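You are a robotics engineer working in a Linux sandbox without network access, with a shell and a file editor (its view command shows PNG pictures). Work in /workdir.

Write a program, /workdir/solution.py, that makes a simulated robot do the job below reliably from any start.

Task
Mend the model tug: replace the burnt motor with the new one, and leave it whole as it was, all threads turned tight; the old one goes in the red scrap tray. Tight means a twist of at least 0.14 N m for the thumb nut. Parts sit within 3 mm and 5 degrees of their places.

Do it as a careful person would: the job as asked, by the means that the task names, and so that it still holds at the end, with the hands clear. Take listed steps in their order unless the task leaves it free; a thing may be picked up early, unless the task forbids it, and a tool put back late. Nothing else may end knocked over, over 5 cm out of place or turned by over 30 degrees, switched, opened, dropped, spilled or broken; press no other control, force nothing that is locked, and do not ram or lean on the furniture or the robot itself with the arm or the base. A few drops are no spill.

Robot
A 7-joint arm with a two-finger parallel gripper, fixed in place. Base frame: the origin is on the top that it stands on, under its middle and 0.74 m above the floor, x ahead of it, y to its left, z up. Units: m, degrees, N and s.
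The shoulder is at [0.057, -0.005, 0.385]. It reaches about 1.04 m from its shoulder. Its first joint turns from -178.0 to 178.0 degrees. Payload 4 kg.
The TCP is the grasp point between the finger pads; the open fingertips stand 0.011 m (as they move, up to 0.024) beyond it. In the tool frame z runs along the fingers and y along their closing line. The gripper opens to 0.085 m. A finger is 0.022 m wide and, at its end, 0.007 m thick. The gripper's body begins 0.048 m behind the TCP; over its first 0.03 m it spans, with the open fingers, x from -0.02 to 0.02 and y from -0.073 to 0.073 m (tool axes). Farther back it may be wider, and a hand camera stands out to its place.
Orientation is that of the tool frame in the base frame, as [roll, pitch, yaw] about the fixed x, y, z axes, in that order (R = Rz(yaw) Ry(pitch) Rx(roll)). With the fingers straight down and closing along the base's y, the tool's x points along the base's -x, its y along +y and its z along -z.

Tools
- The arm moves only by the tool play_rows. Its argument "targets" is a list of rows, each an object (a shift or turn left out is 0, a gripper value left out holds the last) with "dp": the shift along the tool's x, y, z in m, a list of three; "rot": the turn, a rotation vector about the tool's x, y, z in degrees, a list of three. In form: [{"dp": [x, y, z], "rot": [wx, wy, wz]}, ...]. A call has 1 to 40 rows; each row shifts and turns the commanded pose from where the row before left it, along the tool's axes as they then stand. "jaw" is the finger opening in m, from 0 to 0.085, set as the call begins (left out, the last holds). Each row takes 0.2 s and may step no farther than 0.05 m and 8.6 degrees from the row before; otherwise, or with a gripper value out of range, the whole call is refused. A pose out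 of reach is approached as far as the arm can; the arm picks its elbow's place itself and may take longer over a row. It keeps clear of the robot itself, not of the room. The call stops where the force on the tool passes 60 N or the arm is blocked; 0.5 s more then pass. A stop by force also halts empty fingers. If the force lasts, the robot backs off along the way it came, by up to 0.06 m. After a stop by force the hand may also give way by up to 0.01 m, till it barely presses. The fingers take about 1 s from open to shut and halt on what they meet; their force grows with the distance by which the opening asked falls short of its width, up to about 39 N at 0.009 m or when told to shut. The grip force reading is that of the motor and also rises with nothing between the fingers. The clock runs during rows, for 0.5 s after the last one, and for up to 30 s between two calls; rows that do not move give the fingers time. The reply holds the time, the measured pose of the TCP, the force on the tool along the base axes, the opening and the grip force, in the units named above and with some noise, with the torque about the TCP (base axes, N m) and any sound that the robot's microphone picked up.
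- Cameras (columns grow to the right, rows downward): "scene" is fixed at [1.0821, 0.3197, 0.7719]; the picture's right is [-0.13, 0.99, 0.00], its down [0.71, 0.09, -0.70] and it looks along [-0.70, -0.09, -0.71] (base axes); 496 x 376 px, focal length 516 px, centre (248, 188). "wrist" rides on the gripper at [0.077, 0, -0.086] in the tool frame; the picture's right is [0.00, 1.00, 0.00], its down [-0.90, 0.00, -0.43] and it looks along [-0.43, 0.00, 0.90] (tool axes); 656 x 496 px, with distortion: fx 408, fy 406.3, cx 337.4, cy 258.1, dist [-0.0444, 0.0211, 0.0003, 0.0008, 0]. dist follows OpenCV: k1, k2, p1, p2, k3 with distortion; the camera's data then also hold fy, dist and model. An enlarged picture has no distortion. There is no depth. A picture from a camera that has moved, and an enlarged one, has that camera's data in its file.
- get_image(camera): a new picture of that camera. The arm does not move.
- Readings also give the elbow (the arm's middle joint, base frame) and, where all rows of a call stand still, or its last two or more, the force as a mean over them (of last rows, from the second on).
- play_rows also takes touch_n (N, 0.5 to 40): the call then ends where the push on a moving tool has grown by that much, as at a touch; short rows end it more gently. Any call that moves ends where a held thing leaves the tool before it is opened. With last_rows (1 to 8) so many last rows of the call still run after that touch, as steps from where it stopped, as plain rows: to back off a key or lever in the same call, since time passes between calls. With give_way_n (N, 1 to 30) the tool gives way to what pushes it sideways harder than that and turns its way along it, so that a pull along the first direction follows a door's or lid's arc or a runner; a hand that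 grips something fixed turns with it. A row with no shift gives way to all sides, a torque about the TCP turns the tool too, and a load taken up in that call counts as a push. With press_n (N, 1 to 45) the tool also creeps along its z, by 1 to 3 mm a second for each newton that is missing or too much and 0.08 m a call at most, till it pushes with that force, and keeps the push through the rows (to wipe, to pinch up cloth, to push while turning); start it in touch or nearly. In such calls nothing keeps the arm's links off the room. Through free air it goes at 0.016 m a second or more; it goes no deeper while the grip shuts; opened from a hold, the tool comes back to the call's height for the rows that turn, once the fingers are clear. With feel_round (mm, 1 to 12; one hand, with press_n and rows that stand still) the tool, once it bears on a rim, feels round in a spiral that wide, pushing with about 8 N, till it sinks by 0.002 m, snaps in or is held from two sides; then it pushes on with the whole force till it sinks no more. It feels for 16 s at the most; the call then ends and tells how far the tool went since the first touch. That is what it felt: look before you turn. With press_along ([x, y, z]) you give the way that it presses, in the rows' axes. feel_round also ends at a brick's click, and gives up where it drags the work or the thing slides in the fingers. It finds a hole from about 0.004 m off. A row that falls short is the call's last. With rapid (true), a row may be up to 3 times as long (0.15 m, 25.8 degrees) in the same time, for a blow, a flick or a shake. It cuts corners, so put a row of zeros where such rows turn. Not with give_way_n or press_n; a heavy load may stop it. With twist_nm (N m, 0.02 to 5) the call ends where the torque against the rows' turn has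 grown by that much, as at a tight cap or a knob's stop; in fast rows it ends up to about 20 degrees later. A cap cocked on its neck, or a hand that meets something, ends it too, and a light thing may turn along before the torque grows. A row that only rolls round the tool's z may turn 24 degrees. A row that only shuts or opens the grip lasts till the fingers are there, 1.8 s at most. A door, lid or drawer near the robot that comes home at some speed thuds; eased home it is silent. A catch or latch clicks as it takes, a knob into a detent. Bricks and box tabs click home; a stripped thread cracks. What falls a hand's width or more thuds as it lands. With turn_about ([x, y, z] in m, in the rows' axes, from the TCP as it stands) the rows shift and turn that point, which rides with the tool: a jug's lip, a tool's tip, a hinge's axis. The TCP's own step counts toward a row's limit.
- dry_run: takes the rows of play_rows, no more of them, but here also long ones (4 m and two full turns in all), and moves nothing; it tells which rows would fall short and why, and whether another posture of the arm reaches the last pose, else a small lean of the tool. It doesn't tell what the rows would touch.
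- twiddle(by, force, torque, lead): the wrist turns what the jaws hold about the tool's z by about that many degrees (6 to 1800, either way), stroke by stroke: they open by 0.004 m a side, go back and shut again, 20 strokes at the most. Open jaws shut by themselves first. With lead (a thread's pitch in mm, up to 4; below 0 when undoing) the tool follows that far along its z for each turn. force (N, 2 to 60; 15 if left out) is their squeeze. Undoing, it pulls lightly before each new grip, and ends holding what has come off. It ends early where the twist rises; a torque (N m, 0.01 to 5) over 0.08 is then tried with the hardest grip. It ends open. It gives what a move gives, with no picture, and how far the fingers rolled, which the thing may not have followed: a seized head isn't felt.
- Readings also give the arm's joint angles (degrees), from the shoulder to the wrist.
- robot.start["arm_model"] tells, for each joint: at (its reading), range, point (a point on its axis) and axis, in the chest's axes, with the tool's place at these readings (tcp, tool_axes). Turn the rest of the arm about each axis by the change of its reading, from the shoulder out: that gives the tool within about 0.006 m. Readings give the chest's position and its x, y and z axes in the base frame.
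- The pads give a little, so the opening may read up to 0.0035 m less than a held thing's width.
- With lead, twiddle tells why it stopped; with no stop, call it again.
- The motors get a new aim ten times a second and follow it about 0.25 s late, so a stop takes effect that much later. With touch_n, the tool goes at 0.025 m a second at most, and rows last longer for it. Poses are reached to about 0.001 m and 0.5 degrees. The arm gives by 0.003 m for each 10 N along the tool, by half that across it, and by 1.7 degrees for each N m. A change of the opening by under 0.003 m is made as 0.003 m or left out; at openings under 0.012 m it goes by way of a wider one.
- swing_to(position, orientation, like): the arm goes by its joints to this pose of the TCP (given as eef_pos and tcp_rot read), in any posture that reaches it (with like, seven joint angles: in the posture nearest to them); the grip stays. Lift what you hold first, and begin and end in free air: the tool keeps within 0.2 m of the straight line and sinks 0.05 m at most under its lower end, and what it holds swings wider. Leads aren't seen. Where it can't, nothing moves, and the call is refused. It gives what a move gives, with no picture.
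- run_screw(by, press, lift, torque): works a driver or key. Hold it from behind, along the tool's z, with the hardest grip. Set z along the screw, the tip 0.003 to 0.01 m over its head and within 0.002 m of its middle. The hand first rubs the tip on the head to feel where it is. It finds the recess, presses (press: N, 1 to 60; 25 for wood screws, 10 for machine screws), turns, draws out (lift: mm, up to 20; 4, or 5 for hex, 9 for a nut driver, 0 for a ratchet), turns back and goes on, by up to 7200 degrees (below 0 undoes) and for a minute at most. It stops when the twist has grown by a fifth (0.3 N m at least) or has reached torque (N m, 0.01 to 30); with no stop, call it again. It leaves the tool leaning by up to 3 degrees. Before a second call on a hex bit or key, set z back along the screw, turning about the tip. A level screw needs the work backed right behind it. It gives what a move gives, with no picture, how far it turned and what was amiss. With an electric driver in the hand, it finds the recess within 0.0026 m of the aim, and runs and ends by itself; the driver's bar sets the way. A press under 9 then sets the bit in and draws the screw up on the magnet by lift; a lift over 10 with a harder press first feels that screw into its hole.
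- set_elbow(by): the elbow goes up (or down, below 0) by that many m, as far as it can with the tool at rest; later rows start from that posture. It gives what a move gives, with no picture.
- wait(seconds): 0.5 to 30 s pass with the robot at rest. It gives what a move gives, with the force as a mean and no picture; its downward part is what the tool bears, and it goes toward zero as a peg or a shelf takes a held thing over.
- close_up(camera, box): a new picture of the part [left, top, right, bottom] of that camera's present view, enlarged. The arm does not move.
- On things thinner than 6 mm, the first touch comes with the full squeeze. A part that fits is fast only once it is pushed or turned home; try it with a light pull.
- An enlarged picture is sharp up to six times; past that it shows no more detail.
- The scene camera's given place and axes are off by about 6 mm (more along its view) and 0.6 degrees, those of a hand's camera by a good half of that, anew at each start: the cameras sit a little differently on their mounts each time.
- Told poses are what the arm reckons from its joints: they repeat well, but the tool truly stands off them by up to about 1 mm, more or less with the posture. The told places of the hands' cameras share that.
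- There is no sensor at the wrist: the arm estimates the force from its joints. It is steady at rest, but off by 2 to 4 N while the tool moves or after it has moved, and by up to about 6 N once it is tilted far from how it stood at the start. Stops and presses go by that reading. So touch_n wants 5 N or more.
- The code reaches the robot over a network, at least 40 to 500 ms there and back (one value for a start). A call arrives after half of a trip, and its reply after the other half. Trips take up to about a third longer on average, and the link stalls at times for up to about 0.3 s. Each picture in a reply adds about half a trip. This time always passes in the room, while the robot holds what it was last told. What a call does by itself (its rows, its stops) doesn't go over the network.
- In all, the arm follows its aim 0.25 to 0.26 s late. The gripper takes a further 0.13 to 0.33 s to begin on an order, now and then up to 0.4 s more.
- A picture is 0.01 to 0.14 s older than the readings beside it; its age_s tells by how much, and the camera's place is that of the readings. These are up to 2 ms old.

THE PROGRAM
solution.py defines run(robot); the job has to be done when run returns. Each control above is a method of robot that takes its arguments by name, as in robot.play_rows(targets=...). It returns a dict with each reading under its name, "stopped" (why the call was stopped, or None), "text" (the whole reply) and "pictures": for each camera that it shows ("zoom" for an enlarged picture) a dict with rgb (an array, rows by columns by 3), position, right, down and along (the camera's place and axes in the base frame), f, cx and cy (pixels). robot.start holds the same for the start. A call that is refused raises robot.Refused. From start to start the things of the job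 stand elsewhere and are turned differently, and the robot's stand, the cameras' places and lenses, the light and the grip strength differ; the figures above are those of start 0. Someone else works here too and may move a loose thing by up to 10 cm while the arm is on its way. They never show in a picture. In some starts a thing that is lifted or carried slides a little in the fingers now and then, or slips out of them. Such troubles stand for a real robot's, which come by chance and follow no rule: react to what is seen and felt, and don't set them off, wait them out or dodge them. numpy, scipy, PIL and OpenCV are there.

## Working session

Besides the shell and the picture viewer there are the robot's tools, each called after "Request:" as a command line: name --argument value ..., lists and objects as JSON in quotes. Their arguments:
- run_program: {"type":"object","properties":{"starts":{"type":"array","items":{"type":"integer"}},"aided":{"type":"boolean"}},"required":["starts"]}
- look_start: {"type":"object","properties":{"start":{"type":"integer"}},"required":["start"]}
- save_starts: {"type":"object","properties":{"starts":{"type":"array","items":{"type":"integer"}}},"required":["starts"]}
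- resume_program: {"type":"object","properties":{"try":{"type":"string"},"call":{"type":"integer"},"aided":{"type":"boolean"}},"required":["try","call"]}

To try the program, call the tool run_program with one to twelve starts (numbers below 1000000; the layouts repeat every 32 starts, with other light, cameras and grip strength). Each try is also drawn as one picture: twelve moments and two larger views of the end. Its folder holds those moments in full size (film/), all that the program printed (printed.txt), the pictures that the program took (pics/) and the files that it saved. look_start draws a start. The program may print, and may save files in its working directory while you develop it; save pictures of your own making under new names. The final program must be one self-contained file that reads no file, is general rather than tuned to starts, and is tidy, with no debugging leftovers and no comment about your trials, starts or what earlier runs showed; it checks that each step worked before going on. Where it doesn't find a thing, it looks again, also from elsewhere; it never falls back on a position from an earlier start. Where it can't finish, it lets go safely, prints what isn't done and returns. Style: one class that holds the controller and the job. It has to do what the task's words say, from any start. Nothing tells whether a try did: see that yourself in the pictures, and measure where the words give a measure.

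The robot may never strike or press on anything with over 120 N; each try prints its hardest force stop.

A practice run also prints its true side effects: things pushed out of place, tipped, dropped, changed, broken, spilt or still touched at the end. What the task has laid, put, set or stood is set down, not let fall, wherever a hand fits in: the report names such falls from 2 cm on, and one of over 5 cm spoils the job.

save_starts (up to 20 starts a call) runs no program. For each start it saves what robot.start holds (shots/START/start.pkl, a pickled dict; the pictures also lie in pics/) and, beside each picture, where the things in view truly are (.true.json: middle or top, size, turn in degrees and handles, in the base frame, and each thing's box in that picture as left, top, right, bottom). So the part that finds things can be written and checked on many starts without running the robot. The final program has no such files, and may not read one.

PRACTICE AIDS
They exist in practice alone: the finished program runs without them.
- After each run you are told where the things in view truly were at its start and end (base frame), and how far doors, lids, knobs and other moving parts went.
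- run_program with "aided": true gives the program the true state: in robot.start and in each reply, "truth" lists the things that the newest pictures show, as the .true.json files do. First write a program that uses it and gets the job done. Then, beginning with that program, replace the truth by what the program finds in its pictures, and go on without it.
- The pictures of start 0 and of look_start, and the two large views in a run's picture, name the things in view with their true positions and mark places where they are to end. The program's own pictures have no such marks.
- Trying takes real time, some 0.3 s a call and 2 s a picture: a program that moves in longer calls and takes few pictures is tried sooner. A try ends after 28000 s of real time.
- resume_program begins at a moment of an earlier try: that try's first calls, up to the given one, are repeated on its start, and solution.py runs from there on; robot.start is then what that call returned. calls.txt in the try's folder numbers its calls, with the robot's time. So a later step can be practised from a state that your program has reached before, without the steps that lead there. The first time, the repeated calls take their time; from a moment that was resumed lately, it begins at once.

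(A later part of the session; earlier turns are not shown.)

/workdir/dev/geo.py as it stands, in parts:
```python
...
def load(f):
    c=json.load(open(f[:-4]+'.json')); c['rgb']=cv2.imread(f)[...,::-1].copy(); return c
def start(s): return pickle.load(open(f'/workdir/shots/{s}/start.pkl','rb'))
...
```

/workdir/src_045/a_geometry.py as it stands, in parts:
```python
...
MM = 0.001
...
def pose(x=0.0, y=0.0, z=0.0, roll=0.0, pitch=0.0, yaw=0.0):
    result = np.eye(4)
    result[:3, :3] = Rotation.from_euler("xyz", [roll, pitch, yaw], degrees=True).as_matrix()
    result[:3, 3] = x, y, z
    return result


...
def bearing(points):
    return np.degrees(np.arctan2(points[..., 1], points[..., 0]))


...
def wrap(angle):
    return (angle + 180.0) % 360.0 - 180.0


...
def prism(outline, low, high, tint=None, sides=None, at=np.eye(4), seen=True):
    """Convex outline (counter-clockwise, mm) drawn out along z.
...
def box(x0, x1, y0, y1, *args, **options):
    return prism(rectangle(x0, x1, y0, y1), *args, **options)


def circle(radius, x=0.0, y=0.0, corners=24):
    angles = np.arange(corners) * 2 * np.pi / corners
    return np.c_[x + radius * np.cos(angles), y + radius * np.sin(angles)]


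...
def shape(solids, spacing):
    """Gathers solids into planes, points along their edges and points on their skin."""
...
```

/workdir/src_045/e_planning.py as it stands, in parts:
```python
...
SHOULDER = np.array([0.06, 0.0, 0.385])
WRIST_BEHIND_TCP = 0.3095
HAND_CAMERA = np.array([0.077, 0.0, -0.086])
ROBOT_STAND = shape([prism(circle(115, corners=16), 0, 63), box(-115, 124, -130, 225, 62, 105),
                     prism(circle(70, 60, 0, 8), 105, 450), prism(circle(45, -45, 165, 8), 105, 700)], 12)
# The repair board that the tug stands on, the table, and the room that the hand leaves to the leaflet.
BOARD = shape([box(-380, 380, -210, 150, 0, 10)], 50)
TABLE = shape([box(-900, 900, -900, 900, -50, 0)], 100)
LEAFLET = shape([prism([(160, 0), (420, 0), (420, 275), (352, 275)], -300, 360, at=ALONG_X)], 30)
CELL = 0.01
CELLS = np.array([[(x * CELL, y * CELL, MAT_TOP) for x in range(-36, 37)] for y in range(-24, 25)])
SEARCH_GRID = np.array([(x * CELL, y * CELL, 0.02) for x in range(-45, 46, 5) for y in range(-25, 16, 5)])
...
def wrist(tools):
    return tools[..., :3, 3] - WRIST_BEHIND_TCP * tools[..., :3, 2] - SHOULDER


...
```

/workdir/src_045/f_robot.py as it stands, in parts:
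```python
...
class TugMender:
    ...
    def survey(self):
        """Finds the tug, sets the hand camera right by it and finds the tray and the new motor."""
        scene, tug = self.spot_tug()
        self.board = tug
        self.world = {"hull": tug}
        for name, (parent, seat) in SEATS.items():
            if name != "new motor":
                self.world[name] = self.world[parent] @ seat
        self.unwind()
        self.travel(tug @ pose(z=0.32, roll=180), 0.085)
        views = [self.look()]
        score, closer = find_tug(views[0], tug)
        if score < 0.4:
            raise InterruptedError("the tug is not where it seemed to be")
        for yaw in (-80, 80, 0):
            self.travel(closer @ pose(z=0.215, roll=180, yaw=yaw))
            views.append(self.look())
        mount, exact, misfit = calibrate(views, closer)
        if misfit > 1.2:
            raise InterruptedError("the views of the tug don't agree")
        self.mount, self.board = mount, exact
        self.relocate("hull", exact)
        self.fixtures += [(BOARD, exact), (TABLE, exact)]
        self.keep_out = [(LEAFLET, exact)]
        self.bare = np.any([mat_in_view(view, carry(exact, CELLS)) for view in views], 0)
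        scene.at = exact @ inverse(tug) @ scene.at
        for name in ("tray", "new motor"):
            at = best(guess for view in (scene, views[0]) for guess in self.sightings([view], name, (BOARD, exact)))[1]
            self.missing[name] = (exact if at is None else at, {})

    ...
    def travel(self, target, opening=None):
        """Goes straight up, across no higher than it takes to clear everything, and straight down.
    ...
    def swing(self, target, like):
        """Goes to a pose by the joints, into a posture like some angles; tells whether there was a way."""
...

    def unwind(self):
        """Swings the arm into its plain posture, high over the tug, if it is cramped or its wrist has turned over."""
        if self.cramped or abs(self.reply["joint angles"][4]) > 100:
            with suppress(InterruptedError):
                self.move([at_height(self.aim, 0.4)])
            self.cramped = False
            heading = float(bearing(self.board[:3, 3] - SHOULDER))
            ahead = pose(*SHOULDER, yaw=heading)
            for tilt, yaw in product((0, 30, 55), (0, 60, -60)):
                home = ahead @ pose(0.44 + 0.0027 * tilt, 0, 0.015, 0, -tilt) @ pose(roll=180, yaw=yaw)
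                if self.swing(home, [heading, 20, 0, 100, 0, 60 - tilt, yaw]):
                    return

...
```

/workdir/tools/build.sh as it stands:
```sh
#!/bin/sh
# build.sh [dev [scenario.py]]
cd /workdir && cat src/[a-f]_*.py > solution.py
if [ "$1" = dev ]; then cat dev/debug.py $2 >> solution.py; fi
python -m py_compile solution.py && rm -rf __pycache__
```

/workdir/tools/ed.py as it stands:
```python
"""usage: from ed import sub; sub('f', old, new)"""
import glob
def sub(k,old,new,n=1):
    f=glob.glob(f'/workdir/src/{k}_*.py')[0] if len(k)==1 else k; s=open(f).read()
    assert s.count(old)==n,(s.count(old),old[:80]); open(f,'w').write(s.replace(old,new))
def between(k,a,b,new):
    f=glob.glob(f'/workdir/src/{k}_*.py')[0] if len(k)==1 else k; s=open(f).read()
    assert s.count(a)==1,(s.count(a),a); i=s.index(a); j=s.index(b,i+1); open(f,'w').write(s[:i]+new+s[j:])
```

```bash
cd /workdir && PYTHONPATH=tools python - <<'E'
from ed import *
sub('e','''HAND_CAMERA = np.array([0.077, 0.0, -0.086])
ROBOT_STAND = shape([prism(circle(115, corners=16), 0, 63), box(-115, 124, -130, 225, 62, 105),
                     prism(circle(70, 60, 0, 8), 105, 450), prism(circle(45, -45, 165, 8), 105, 700)], 12)
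''','''HAND_CAMERA = np.array([0.077, 0.0, -0.086])
MAST = np.array([-0.03, 0.167, 0.0])
ROBOT_STAND = shape([prism(circle(115, corners=16), 0, 63), box(-115, 124, -130, 225, 62, 105),
                     prism(circle(70, 60, 0, 8), 105, 450), prism(circle(45, *MAST[:2] / MM, 8), 105, 700)], 12)
# The way from behind the robot's mast to its front, with the hand drawn in over the shoulder: the tool's distance
# from the shoulder, its height over it and the joint angles.
ROUND_THE_MAST = [(0.2, -0.005, [165, -13, 0, 123, 0, 70, 90]), (0.06, 0.155, [165, -34, 0, 102, 0, 111, 90]),
                  (0.06, 0.155, [60, -34, 0, 102, 0, 111, 90]), (0.2, -0.005, [60, -13, 0, 123, 0, 70, 90])]
''')
sub('f','''        self.unwind()
        self.travel(tug @ pose(z=0.32, roll=180), 0.085)
''','''        self.pass_mast()
        self.unwind()
        self.travel(tug @ pose(z=0.32, roll=180), 0.085)
''')
sub('f','''    def unwind(self):
''','''    def pass_mast(self):
        """Brings the arm to the front of the robot's mast if its forearm lies behind it."""
        elbow, end = np.array(self.reply["elbow"]), wrist(self.tool)
        if bearing(end) > 90 and wrap(bearing(SHOULDER + end - elbow) - bearing(MAST - elbow)) > 0:
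            for reach, height, like in ROUND_THE_MAST:
                if not self.swing(pose(*SHOULDER, yaw=like[0]) @ pose(reach, 0, height, 180, 0, like[6]), like):
                    raise InterruptedError("the arm finds no way past its mast")
            self.cramped = True

    def unwind(self):
''')
E
cat > /tmp/t.py <<'E'
exec(open('/workdir/dev/base.py').read())
import pickle,glob
for d in sorted(glob.glob('shots/*')):
    s=pickle.load(open(d+'/start.pkl','rb')); tool=pose(*s['eef_pos'],*s['tcp_rot']); elbow=np.array(s['elbow']); end=wrist(tool)
    if bearing(end)>90: print(d,round(bearing(end)),round(wrap(bearing(SHOULDER + end - elbow) - bearing(MAST - elbow))))
E
tools/build.sh && cat dev/base.py | head -20; python /tmp/t.py; cat dev/mock.py; cat /tmp/p268.py
```

```text
import sys, pickle, time, json, glob; sys.path.insert(0,'/workdir/dev')
import geo
for f in sorted(glob.glob('/workdir/src/[a-f]_*.py')): exec(compile(open(f).read(),f,'exec'))
np.set_printoptions(precision=2, suppress=True, linewidth=170)
NAMES={'tug hull':('hull',(0,0,-0.062)),'tug deckhouse':('deckhouse',(0,0,-0.0045)),'tug wheelhouse':('wheelhouse',(0,0,-0.0025)),'yellow funnel':('funnel',(0,0,0)),'thumb nut':('fore nut',(0,0,0)),"thumb nut'":('aft nut',(0,0,0)),'blue motor clamp':('clamp',(0,0,0)),'new motor':('new motor',(0.0055,0,0)),'burnt motor':('burnt motor',(0.0055,0,0)),'red scrap tray':('tray',(0,0,-0.021))}
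def truths(tr):
    if not tr: return {}
    if isinstance(tr,list):
        d={}
        for t in tr: d[t['name']+"'"*(t['name'] in d)]=t
        tr=d
    return {m:pose(*tr[n]['centre'],yaw=tr[n]['yaw'])@pose(*off) for n,(m,off) in NAMES.items() if n in tr and 'centre' in tr[n]}
def logview(l):
    v=mkview(l); v.at=v.told@l['mount']; v.things=l['things']; v.board=l['board']; v.held=l['held']; return v
def mkview(l):
    T=np.eye(4); T[:3,:3]=l['R']; T[:3,3]=l['p']; v=develop(l['pic'],T)
    v.screens=[(hand_shapes(round(l['o']*1000))[0],T,0.0015),(ROBOT_STAND,np.eye(4),0)]; v.tag=l['tag']; v.truth=truths(l['truth']); v.o=l['o']
    return v
def draw(v,items,sc=2):
    im=cv2.resize(v.rgb[...,::-1].astype(np.uint8),None,fx=sc,fy=sc,interpolation=cv2.INTER_CUBIC)
shots/24 114 -100
shots/29 93 -72
shots/291 97 -74
shots/297 115 -78
shots/307 126 66
shots/312 98 -101
shots/340 109 -80
shots/344 123 -63
shots/347 108 -83
shots/9 119 -31
exec(open('/workdir/dev/base.py').read())
def layout(s):
    T=json.load(open(glob.glob(f'/workdir/shots/{s}/pics/*scene.true.json')[0])); T=T if isinstance(T,list) else T.get('things',T)
    return truths({t['name']:t for t in T if 'centre' in t})
def mender(s):
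    st=geo.start(s); R=SimpleNamespace(start=st,Refused=KeyError); m=TugMender(R); tr=layout(s)
    H=at_height(tr['deckhouse'],0); m.board=H; m.world={'hull':H}
    for n,(p,seat) in SEATS.items():
        if n!='new motor': m.world[n]=m.world[p]@seat
    m.world['tray']=H@pose(.235,.05); m.world['new motor']=tr.get('new motor',H@pose(-.2,-.09,.02,yaw=50))
    m.fixtures+=[(BOARD,H),(TABLE,H)]; m.keep_out=[(LEAFLET,H)]
    m.bare=(abs(CELLS[...,0])<.37)&(CELLS[...,1]>-.205)&(CELLS[...,1]<.145)&~((abs(CELLS[...,0])<.13)&(abs(CELLS[...,1])<.06))
    m.reaches=lambda t:True; m.unwind=lambda:None; m.aim=m.tool=H@pose(z=.2,roll=180); m.joint=last_joint(m.tool)
    return m
def rel(m,at):
    d=inverse(m.board)@at; return '(%.0f %.0f %.0f|%.0f)'%(*d[:3,3]*1000,lean(d))
def bring(m,name,where,out):
    for k in range(6):
        if m.is_at(name,where): return True
        t=time.time(); mv=m.plan(name,where)
        if not mv:
            try: tool,sh=m.plan_drag(name)
            except RuntimeError: out.append('STUCK %.0fs'%(time.time()-t)); return False
            m.relocate(name,shifted(m.world[name],sh)); out.append('drag>%s t%.0f %.0fs'%(rel(m,m.world[name]),180-lean(tool),time.time()-t)); continue
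        g,parent,place=mv; a=m.world[name]@g.at; P=m.placed(parent,place); b=P@g.at
        out.append('%s>%s w%.0f c%.0f t%.0f/%.0f j%.0f/%.0f%s'%(name[:5],rel(m,P) if not parent else parent,g.width*1000,g.cost,180-lean(a),180-lean(b),last_joint(a),last_joint(b),' %.0fs'%(time.time()-t) if time.time()-t>1.5 else ''))
        m.relocate(name,P)
    out.append('LOOP'); return False
JOB=[('deckhouse','aside'),('fore nut','aside'),('aft nut','aside'),('clamp','aside'),('burnt motor','tray'),('new motor','seat'),('clamp','seat'),('fore nut','seat'),('aft nut','seat'),('deckhouse','seat')]
if __name__=='__main__' and len(sys.argv)>1: exec(sys.argv[1])
import sys; sys.argv=sys.argv[:1]
exec(open('/workdir/dev/mock.py').read())
L=pickle.load(open('/workdir/runs/041_start268/log.pkl','rb')); l=L[39]
m=mender(12); m.world=dict(l['things']); m.board=l['board']; m.fixtures=[(ROBOT_STAND,np.eye(4)),(BOARD,m.board),(TABLE,m.board)]; m.keep_out=[(LEAFLET,m.board)]
def R(at):
    d=inverse(m.board)@at; return '(%.0f %.0f %.0f|%.0f %.0f %.0f)'%(*d[:3,3]*1000,*Rotation.from_matrix(d[:3,:3]).as_euler('xyz',degrees=True))
for n,a in m.world.items(): print(n,R(a))
name='aft nut'; at=m.world[name]
for goals in []:
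    t=time.time(); seen=[]; k=0
    for grip,parent,place in islice(m.moves(name,at,None,*goals),150):
        k+=1; tool=at@grip.at
        if not any(alike(tool,o) for o in seen): seen.append(tool); print(goals,k,R(tool),'reach %.3f'%np.linalg.norm(wrist(tool)),'j7 %.0f'%last_joint(tool),'c%.0f w%.0f'%(grip.cost,grip.width*1000),R(m.placed(parent,place)))
    print(goals,k,time.time()-t)
G=grips_for(name,at); print(len(G)); T=np.array([at@g.at for g in G]); S=strain(T,66)
ok=[(round(180-lean(t)),g.width,round(float(np.linalg.norm(wrist(t))),2)) for g,t,s in zip(G,T,S) if np.isfinite(s) and m.access(name,at,g,slanting=True)]
print(len(ok),sorted(set(ok))[:60])
out=[]; print(bring(m,name,'aside',out),out)
```

```bash
cd /workdir && for s in 293 257 290 296; do echo == $s; grep -n "DROP" runs/046_start$s/detail.txt | tail -1; n=$(grep -n "DROP" runs/046_start$s/detail.txt | tail -1 | cut -d: -f1); tail -n +$n runs/046_start$s/detail.txt | cut -c1-200 | grep -v "^ *[0-9.]* track\b" | tail -32; done
```

```text
== 293
426:1088.1 DROP new motor (0.3 -2.5 99.3|0.0 0.0 0.6)
1088.1 DROP new motor (0.3 -2.5 99.3|0.0 0.0 0.6)
1096.4 travel (-59.9 110.5 64.4|179.8 0.2 0.1) !! InterruptedError('the new motor slipped out of the fingers')
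1096.4 put new motor None (-60.0 110.0 19.9|0.0 0.0 0.0) !! InterruptedError('the new motor slipped out of the fingers')
1096.4 SAID Trying again: the new motor slipped out of the fingers.
1100.9 travel (1.3 -1.7 280.0|180.0 0.0 -5.4) 0.085 -> None j3 -43 j5 26 j6 62 j7 -23 pred 0 
1100.9 seek [#106] new motor  [. (-0.0 -0.0 0.0|0.0 0.0 0.0)] -> [[0.518 (-62.3 -3.8 92.0|-6.0 90.0 0.0)] [0.5116 (-396.9 -52.9 30.0|-118.4 90.0 0.0)] [0.4989 (-14.1 -114.2 118.0|-53.3 87.8 64.0)]]  c
1116.4 travel (0.4 -1.4 170.3|180.0 0.0 44.7) 0.085 -> None j3 -49 j5 46 j6 52 j7 11 pred 50 
1124.1 travel (0.4 -1.4 170.3|180.0 0.0 -55.3) 0.085 -> None j3 -23 j5 22 j6 42 j7 -70 pred -50 
1124.1 seek [#107 #108] new motor  [. (0.4 -1.4 85.0|-0.0 0.0 0.8)] -> [[0.6374 (0.9 -0.9 86.8|90.0 0.0 1.8)] [0.5317 (0.4 -4.3 86.0|7.8 0.6 2.8)] [0.326 (-28.3 -107.6 72.5|90.0 0.0 165.5)]]  cpu12
1124.1 seek [#108 #107] new motor  [. (0.4 -1.4 85.0|-0.0 0.0 0.8)] -> [[0.6372 (0.9 -0.9 86.8|90.0 0.0 1.9)] [0.5557 (-0.2 0.1 84.7|-17.5 0.7 1.9)] [0.3112 (-1.1 -3.7 84.9|-0.0 0.0 -164.8)]]  cpu15
1124.1 locate new motor -> None  cpu40
1124.1 plan new motor aside -> [grip w20 c39 None (160.0 -100.0 21.9|90.0 0.0 -15.0)]  cpu4
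1158.7 travel (-5.3 -1.1 143.3|-180.0 -16.0 1.8) 0.036 -> None j3 -20 j5 54 j6 12 j7 -43 pred 9 
1164.0 lower (-5.4 -1.2 108.3|-180.0 -16.0 0.8) [10 10] -> 7.638e-05 [-2.3, 1.3, 0.9] 
1168.7 pick new motor grip w20 c39 !! InterruptedError('the fingers did not close on the new motor')
1168.7 SAID Trying again: the fingers did not close on the new motor.
1172.1 travel (0.8 -1.1 280.0|180.0 0.0 -5.3) 0.085 -> None j3 -46 j5 28 j6 62 j7 -24 pred 0 
1172.1 seek [#110] new motor  [. (-0.0 -0.0 0.0|0.0 0.0 0.0)] -> [[0.5115 (-14.4 -114.8 117.3|-49.0 88.0 63.5)] [0.4881 (-14.0 -114.8 117.8|-144.1 87.6 15.4)] [0.4669 (-395.8 -52.2 30.0|9.4 90.0 0.0)]
1186.9 travel (0.2 -1.5 170.3|180.0 0.0 44.6) 0.085 -> None j3 -52 j5 48 j6 53 j7 9 pred 50 
1193.5 travel (0.2 -1.5 170.3|180.0 0.0 -55.4) 0.085 -> None j3 -27 j5 25 j6 43 j7 -72 pred -50 
1193.5 seek [#111 #112] new motor  [. (0.2 -1.5 85.0|-0.0 0.0 1.0)] -> [[0.6671 (-0.0 -2.4 85.5|19.2 0.3 0.7)] [0.6311 (0.7 -1.3 86.9|90.0 0.0 1.5)] [0.2374 (-29.5 -108.9 72.5|90.0 0.0 170.1)]]  cpu12
1193.5 seek [#112 #111] new motor  [. (0.2 -1.5 85.0|-0.0 0.0 1.0)] -> [[0.629 (0.7 -1.3 86.9|90.0 0.0 1.5)] [0.5605 (-0.4 -0.1 84.8|-17.4 1.0 2.3)] [0.3059 (87.9 177.8 19.9|0.0 0.0 2.4)]]  cpu15
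1193.5 locate new motor -> None  cpu42
1193.5 plan new motor aside -> None  
1193.5 plan_drag new motor !! RuntimeError('there is no way to move the new motor')
1193.5 drag new motor !! RuntimeError('there is no way to move the new motor')
1193.5 bring new motor aside !! RuntimeError('there is no way to move the new motor')
== 257
208: 602.0 DROP new motor (-187.4 29.8 140.1|0.1 -0.2 -37.3)
 602.0 DROP new motor (-187.4 29.8 140.1|0.1 -0.2 -37.3)
 609.7 travel (-0.7 -1.9 129.7|179.6 0.1 1.1) !! InterruptedError('the new motor slipped out of the fingers')
 609.7 put new motor hull (-510.5 141.0 85.0|0.0 0.0 0.3) !! InterruptedError('the new motor slipped out of the fingers')
 609.7 SAID Trying again: the new motor slipped out of the fingers.
 613.1 travel (-161.6 24.1 280.0|180.0 0.0 -22.1) 0.085 -> None j3 9 j5 -2 j6 48 j7 2 pred -0 
 613.1 seek [#56] new motor  [. (0.0 0.0 0.0|0.0 0.0 -0.0)] -> [[0.7248 (-128.4 47.8 19.9|0.0 0.0 106.3)] [0.5611 (-126.8 47.4 21.8|90.0 0.0 106.3)] [0.5144 (-40.9 232.3 19.9|-0.0 0.0 -16.0)]]  cpu9
 626.5 travel (-128.4 47.8 145.2|180.0 0.0 33.8) 0.085 -> None j3 -1 j5 2 j6 22 j7 48 pred 50 
 634.5 travel (-142.7 51.9 103.9|-170.1 -1.7 -96.3) 0.085 -> None j3 -12 j5 -46 j6 -11 j7 -34 pred -80 
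 634.5 seek [#57 #58] new motor  [. (-128.4 47.8 19.9|0.0 0.0 106.3)] -> [[0.5319 (-128.3 46.5 24.6|-8.0 1.3 109.3)] [0.4864 (-127.7 47.1 22.0|109.7 0.5 109.1)] [0.1304 (-383.1 7.6 21.8|90.0 -0.0 89.5
 634.5 seek [#58 #57] new motor  [. (-128.4 47.8 19.9|0.0 0.0 106.3)] -> [[0.4911 (-126.2 47.3 22.1|-1.9 3.2 110.7)] [0.4907 (-126.3 47.3 22.1|-1.8 3.2 110.6)] [0.4869 (-127.7 47.1 22.0|109.7 0.5 109.
 634.5 locate new motor -> None  cpu36
 634.5 plan new motor seat -> None  cpu2
 634.5 plan_drag new motor !! RuntimeError('there is no way to move the new motor')
 634.5 drag new motor !! RuntimeError('there is no way to move the new motor')
 634.5 bring new motor seat !! RuntimeError('there is no way to move the new motor')
== 290
142: 450.8 DROP clamp (0.1 -1.0 134.9|0.0 0.0 0.6)
 450.8 DROP clamp (0.1 -1.0 134.9|0.0 0.0 0.6)
 458.7 travel (-189.6 -110.1 58.1|-179.7 0.2 -15.1) !! InterruptedError('the clamp slipped out of the fingers')
 458.7 put clamp None (-190.0 -110.0 14.1|0.0 0.0 -15.0) !! InterruptedError('the clamp slipped out of the fingers')
 458.7 SAID Trying again: the clamp slipped out of the fingers.
 461.9 travel (-22.1 -21.2 280.0|180.0 0.0 -3.0) 0.085 -> None j3 -52 j5 34 j6 68 j7 -28 pred 1 
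 461.9 seek [#42] clamp  [. (0.0 0.0 0.0|0.0 0.0 0.0)] -> [[0.5678 (-12.0 -87.6 62.8|135.9 86.6 -149.2)] [0.5499 (-10.5 -88.0 62.6|-12.9 87.5 -117.3)] [0.5179 (-18.2 -96.0 31.5|99.6 2.7 -14.9)]]  cpu7
 473.4 travel (-12.0 -87.6 177.6|180.0 0.0 39.5) 0.085 -> None j3 -56 j5 50 j6 63 j7 11 pred 50 
 479.4 travel (-12.0 -87.6 177.6|180.0 0.0 -60.5) 0.085 -> None j3 -33 j5 29 j6 52 j7 -73 pred -50 
 479.4 seek [#43 #44] clamp  [. (-12.0 -87.6 62.8|135.9 86.6 -149.2)] -> [[0.546 (-18.4 -95.5 30.8|102.6 0.2 -14.3)] [0.5271 (-18.5 -95.5 30.6|77.3 -0.3 165.7)] [0.2235 (10.2 -96.7 60.0|104.6 90.0 0.0
 479.4 seek [#44 #43] clamp  [. (-12.0 -87.6 62.8|135.9 86.6 -149.2)] -> [[0.5273 (-18.4 -95.5 30.7|77.3 -0.3 165.7)] [0.4409 (-18.1 -94.9 31.4|103.9 0.2 -14.3)] [0.225 (-98.0 -120.4 4.0|0.0 -0.0 89.9
 479.4 locate clamp -> None  cpu30
 479.4 plan clamp aside -> None  
 479.4 plan_drag clamp !! RuntimeError('there is no way to move the clamp')
 479.4 drag clamp !! RuntimeError('there is no way to move the clamp')
 479.4 bring clamp aside !! RuntimeError('there is no way to move the clamp')
== 296
472:1292.6 DROP new motor (-1.1 -0.6 109.5|-0.0 0.0 0.2)
1323.2 travel (-13.2 -112.8 202.7|180.0 0.0 -78.9) 0.085 -> None j3 -31 j5 26 j6 55 j7 -71 pred -50 
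1323.2 seek [#118 #119] new motor  [. (-13.2 -112.8 117.4|-54.2 88.1 66.3)] -> [[0.2959 (-10.5 -121.6 119.7|30.7 88.8 142.9)] [0.2942 (-10.5 -121.6 119.7|38.4 88.7 150.4)] [0.2343 (-24.7 -153.9 70.5|-
1323.2 seek [#119 #118] new motor  [. (-13.2 -112.8 117.4|-54.2 88.1 66.3)] -> [[0.2405 (-2.4 -134.7 70.5|-0.0 0.0 79.2)] [0.2321 (-2.6 -135.3 70.5|-0.0 0.0 78.7)] [0.1512 (-0.6 -138.2 72.5|90.0 -0.0 
1358.8 travel (-34.1 56.4 217.0|175.0 -8.6 19.7) 0.085 -> None j3 -54 j5 50 j6 44 j7 -16 pred 30 
1358.8 seek [#120] new motor  [. (0.0 0.0 0.0|0.0 0.0 -0.0)] -> [[0.4387 (-32.5 -106.5 72.5|90.0 0.0 -15.2)] [0.3329 (-9.6 -201.9 19.9|-0.0 0.0 179.5)] [0.3197 (-25.1 -100.4 82.8|92.8 1.6 -16.2)]]  cp
1374.6 travel (-32.5 -106.5 157.7|180.0 0.0 20.7) 0.085 -> None j3 -52 j5 50 j6 58 j7 10 pred 50 
1380.3 travel (-32.5 -106.5 157.7|180.0 0.0 -49.3) 0.085 -> None j3 -35 j5 34 j6 50 j7 -48 pred -20 
1380.3 seek [#121 #122] new motor  [. (-32.5 -106.5 72.5|90.0 0.0 -15.2)] -> [[0.3565 (7.3 -136.1 104.9|-0.0 -0.0 -14.8)] [0.2598 (-10.2 -118.7 116.1|-109.0 88.2 6.5)] [0.2328 (0.9 -127.5 70.5|-0.0 0.
1380.3 seek [#122 #121] new motor  [. (-32.5 -106.5 72.5|90.0 0.0 -15.2)] -> [[0.3233 (34.2 -141.4 104.9|-0.0 -0.0 165.0)] [0.2524 (-31.9 -4.1 84.9|-0.0 0.0 -180.0)] [0.2308 (34.4 -141.2 106.8|90.0 -0
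1413.9 travel (84.2 44.2 217.0|180.0 10.0 -9.6) 0.085 -> None j3 -44 j5 35 j6 82 j7 -21 pred -0 
1413.9 seek [#123] new motor  [. (0.0 0.0 0.0|0.0 0.0 -0.0)] -> [[0.3261 (-6.2 -115.1 93.2|164.2 88.9 -98.0)] [0.255 (-1.2 -141.9 91.9|-74.3 88.6 22.0)] [0.1692 (-11.0 -150.6 80.4|-88.8 88.8 7.3)]]  c
1427.2 travel (-84.0 57.1 217.0|175.0 -8.6 18.5) 0.085 -> None j3 -55 j5 50 j6 39 j7 -19 pred 29 
1427.2 seek [#124] new motor  [. (0.0 0.0 0.0|0.0 0.0 -0.0)] -> [[0.473 (-26.6 -91.1 122.5|165.1 89.0 -5.6)] [0.3634 (-27.2 -93.2 119.9|-56.1 89.5 111.6)] [0.3518 (-26.6 -97.1 115.0|67.6 88.3 84.2)]] 
1441.9 travel (-26.6 -91.1 207.8|180.0 0.0 22.5) 0.085 -> None j3 -55 j5 45 j6 63 j7 13 pred 50 
1446.8 travel (-26.6 -91.1 207.8|-180.0 0.0 -77.5) 0.085 -> None j3 -31 j5 25 j6 54 j7 -71 pred -50 
1446.8 seek [#125 #126] new motor  [. (-26.6 -91.1 122.5|165.1 89.0 -5.6)] -> [[0.3299 (6.2 -137.5 104.9|-0.0 -0.0 -14.1)] [0.2225 (-13.8 -116.7 120.1|-100.3 88.7 76.2)] [0.2197 (-12.8 -118.1 118.9|-1
1446.8 seek [#126 #125] new motor  [. (-26.6 -91.1 122.5|165.1 89.0 -5.6)] -> [[0.3742 (-37.1 -21.8 81.9|-0.0 -0.0 0.3)] [0.3336 (-36.2 -24.8 81.9|-0.0 -0.0 166.3)] [0.2053 (-49.7 -77.3 19.9|0.0 0.0 -
1474.4 travel (-100.0 50.0 220.0|180.0 0.0 16.6) 0.085 -> None j3 -59 j5 43 j6 53 j7 -12 pred 30 
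1474.4 seek [#127] new motor  [. (0.0 0.0 0.0|0.0 0.0 -0.0)] -> [[0.5336 (-34.5 -105.7 72.5|90.0 -0.0 164.8)] [0.4255 (-33.6 -98.6 83.0|87.3 0.2 165.2)] [0.3158 (-357.9 -213.5 21.8|90.0 0.0 -180.0)]] 
1484.0 travel (100.0 -50.0 220.0|180.0 0.0 -18.3) 0.085 -> None j3 -45 j5 38 j6 72 j7 -24 pred -0 
1484.0 seek [#128] new motor  [. (0.0 0.0 0.0|0.0 0.0 -0.0)] -> [[0.302 (127.6 195.4 30.0|-175.8 90.0 0.0)] [0.2757 (54.9 182.7 21.8|90.0 0.0 8.1)] [0.1471 (-14.5 -169.3 72.5|90.0 0.0 0.2)]]  cpu8
1495.5 travel (-100.0 -50.0 220.0|180.0 0.0 -27.1) 0.085 -> None j3 -47 j5 34 j6 51 j7 -32 pred -0 
1495.5 seek [#129] new motor  [. (0.0 0.0 0.0|0.0 0.0 -0.0)] -> [[0.5876 (-24.5 163.1 9.9|0.0 0.0 -0.5)] [0.5338 (7.8 155.8 21.9|90.0 0.0 179.3)] [0.5057 (-24.4 166.0 11.9|90.0 0.0 -0.9)]]  cpu8
1510.4 travel (-24.5 163.1 135.2|180.0 0.0 53.3) 0.085 -> None j3 -55 j5 58 j6 53 j7 0 pred 50 
1518.9 travel (-24.5 163.1 95.2|180.0 0.0 -76.7) 0.085 -> None j3 -22 j5 31 j6 32 j7 -108 pred -80 
1518.9 seek [#130 #131] new motor  [. (-24.5 163.1 9.9|0.0 0.0 -0.5)] -> [[0.4211 (-22.5 163.0 19.9|0.0 0.0 -0.2)] [0.4073 (-23.7 162.2 21.8|90.0 0.0 2.0)] [0.2586 (-79.8 168.1 19.9|0.0 0.0 -1.0)]]  c
1518.9 seek [#131 #130] new motor  [. (-24.5 163.1 9.9|0.0 0.0 -0.5)] -> [[0.5071 (-22.1 157.6 19.9|0.0 0.0 1.0)] [0.402 (-23.6 162.2 21.8|90.0 0.0 1.6)] [0.3087 (8.5 162.8 9.9|0.0 -0.0 -179.9)]]  cpu
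1518.9 locate new motor -> None  cpu172
1518.9 plan new motor aside -> None  cpu2
1518.9 plan_drag new motor !! RuntimeError('there is no way to move the new motor')
1518.9 drag new motor !! RuntimeError('there is no way to move the new motor')
1518.9 bring new motor aside !! RuntimeError('there is no way to move the new motor')
```

```bash
cd /workdir && cat tools/show.py && python tools/show.py 3 1 046_start293:107,108,109,112 046_start257:56,57
```

```text
import sys; sys.path.insert(0,'/workdir/dev')
from geo import *
# show.py ncols scale run:idx run:idx ...
n=int(sys.argv[1]); sc=float(sys.argv[2]); o=[]; C={}
for a in sys.argv[3:]:
    run,idx=a.split(':')
    if run not in C: C[run]=log(run)
    for i in idx.split(','):
        l=C[run][int(i)]; im=np.ascontiguousarray(l['pic']['rgb'][...,::-1]); c=np.zeros((496,656,3),np.uint8); c[:im.shape[0],:im.shape[1]]=im[:496,:656]
        c=cv2.resize(c,None,fx=sc,fy=sc,interpolation=cv2.INTER_CUBIC if sc>1 else cv2.INTER_AREA)
        cv2.putText(c,f"{run[4:]}:{i} {l['tag']}",(3,14),0,0.5,(255,0,255),1); o.append(c)
while len(o)%n: o.append(np.zeros_like(o[0]))
cv2.imwrite('/workdir/view/a.png',np.vstack([np.hstack(o[i:i+n]) for i in range(0,len(o),n)]))
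```

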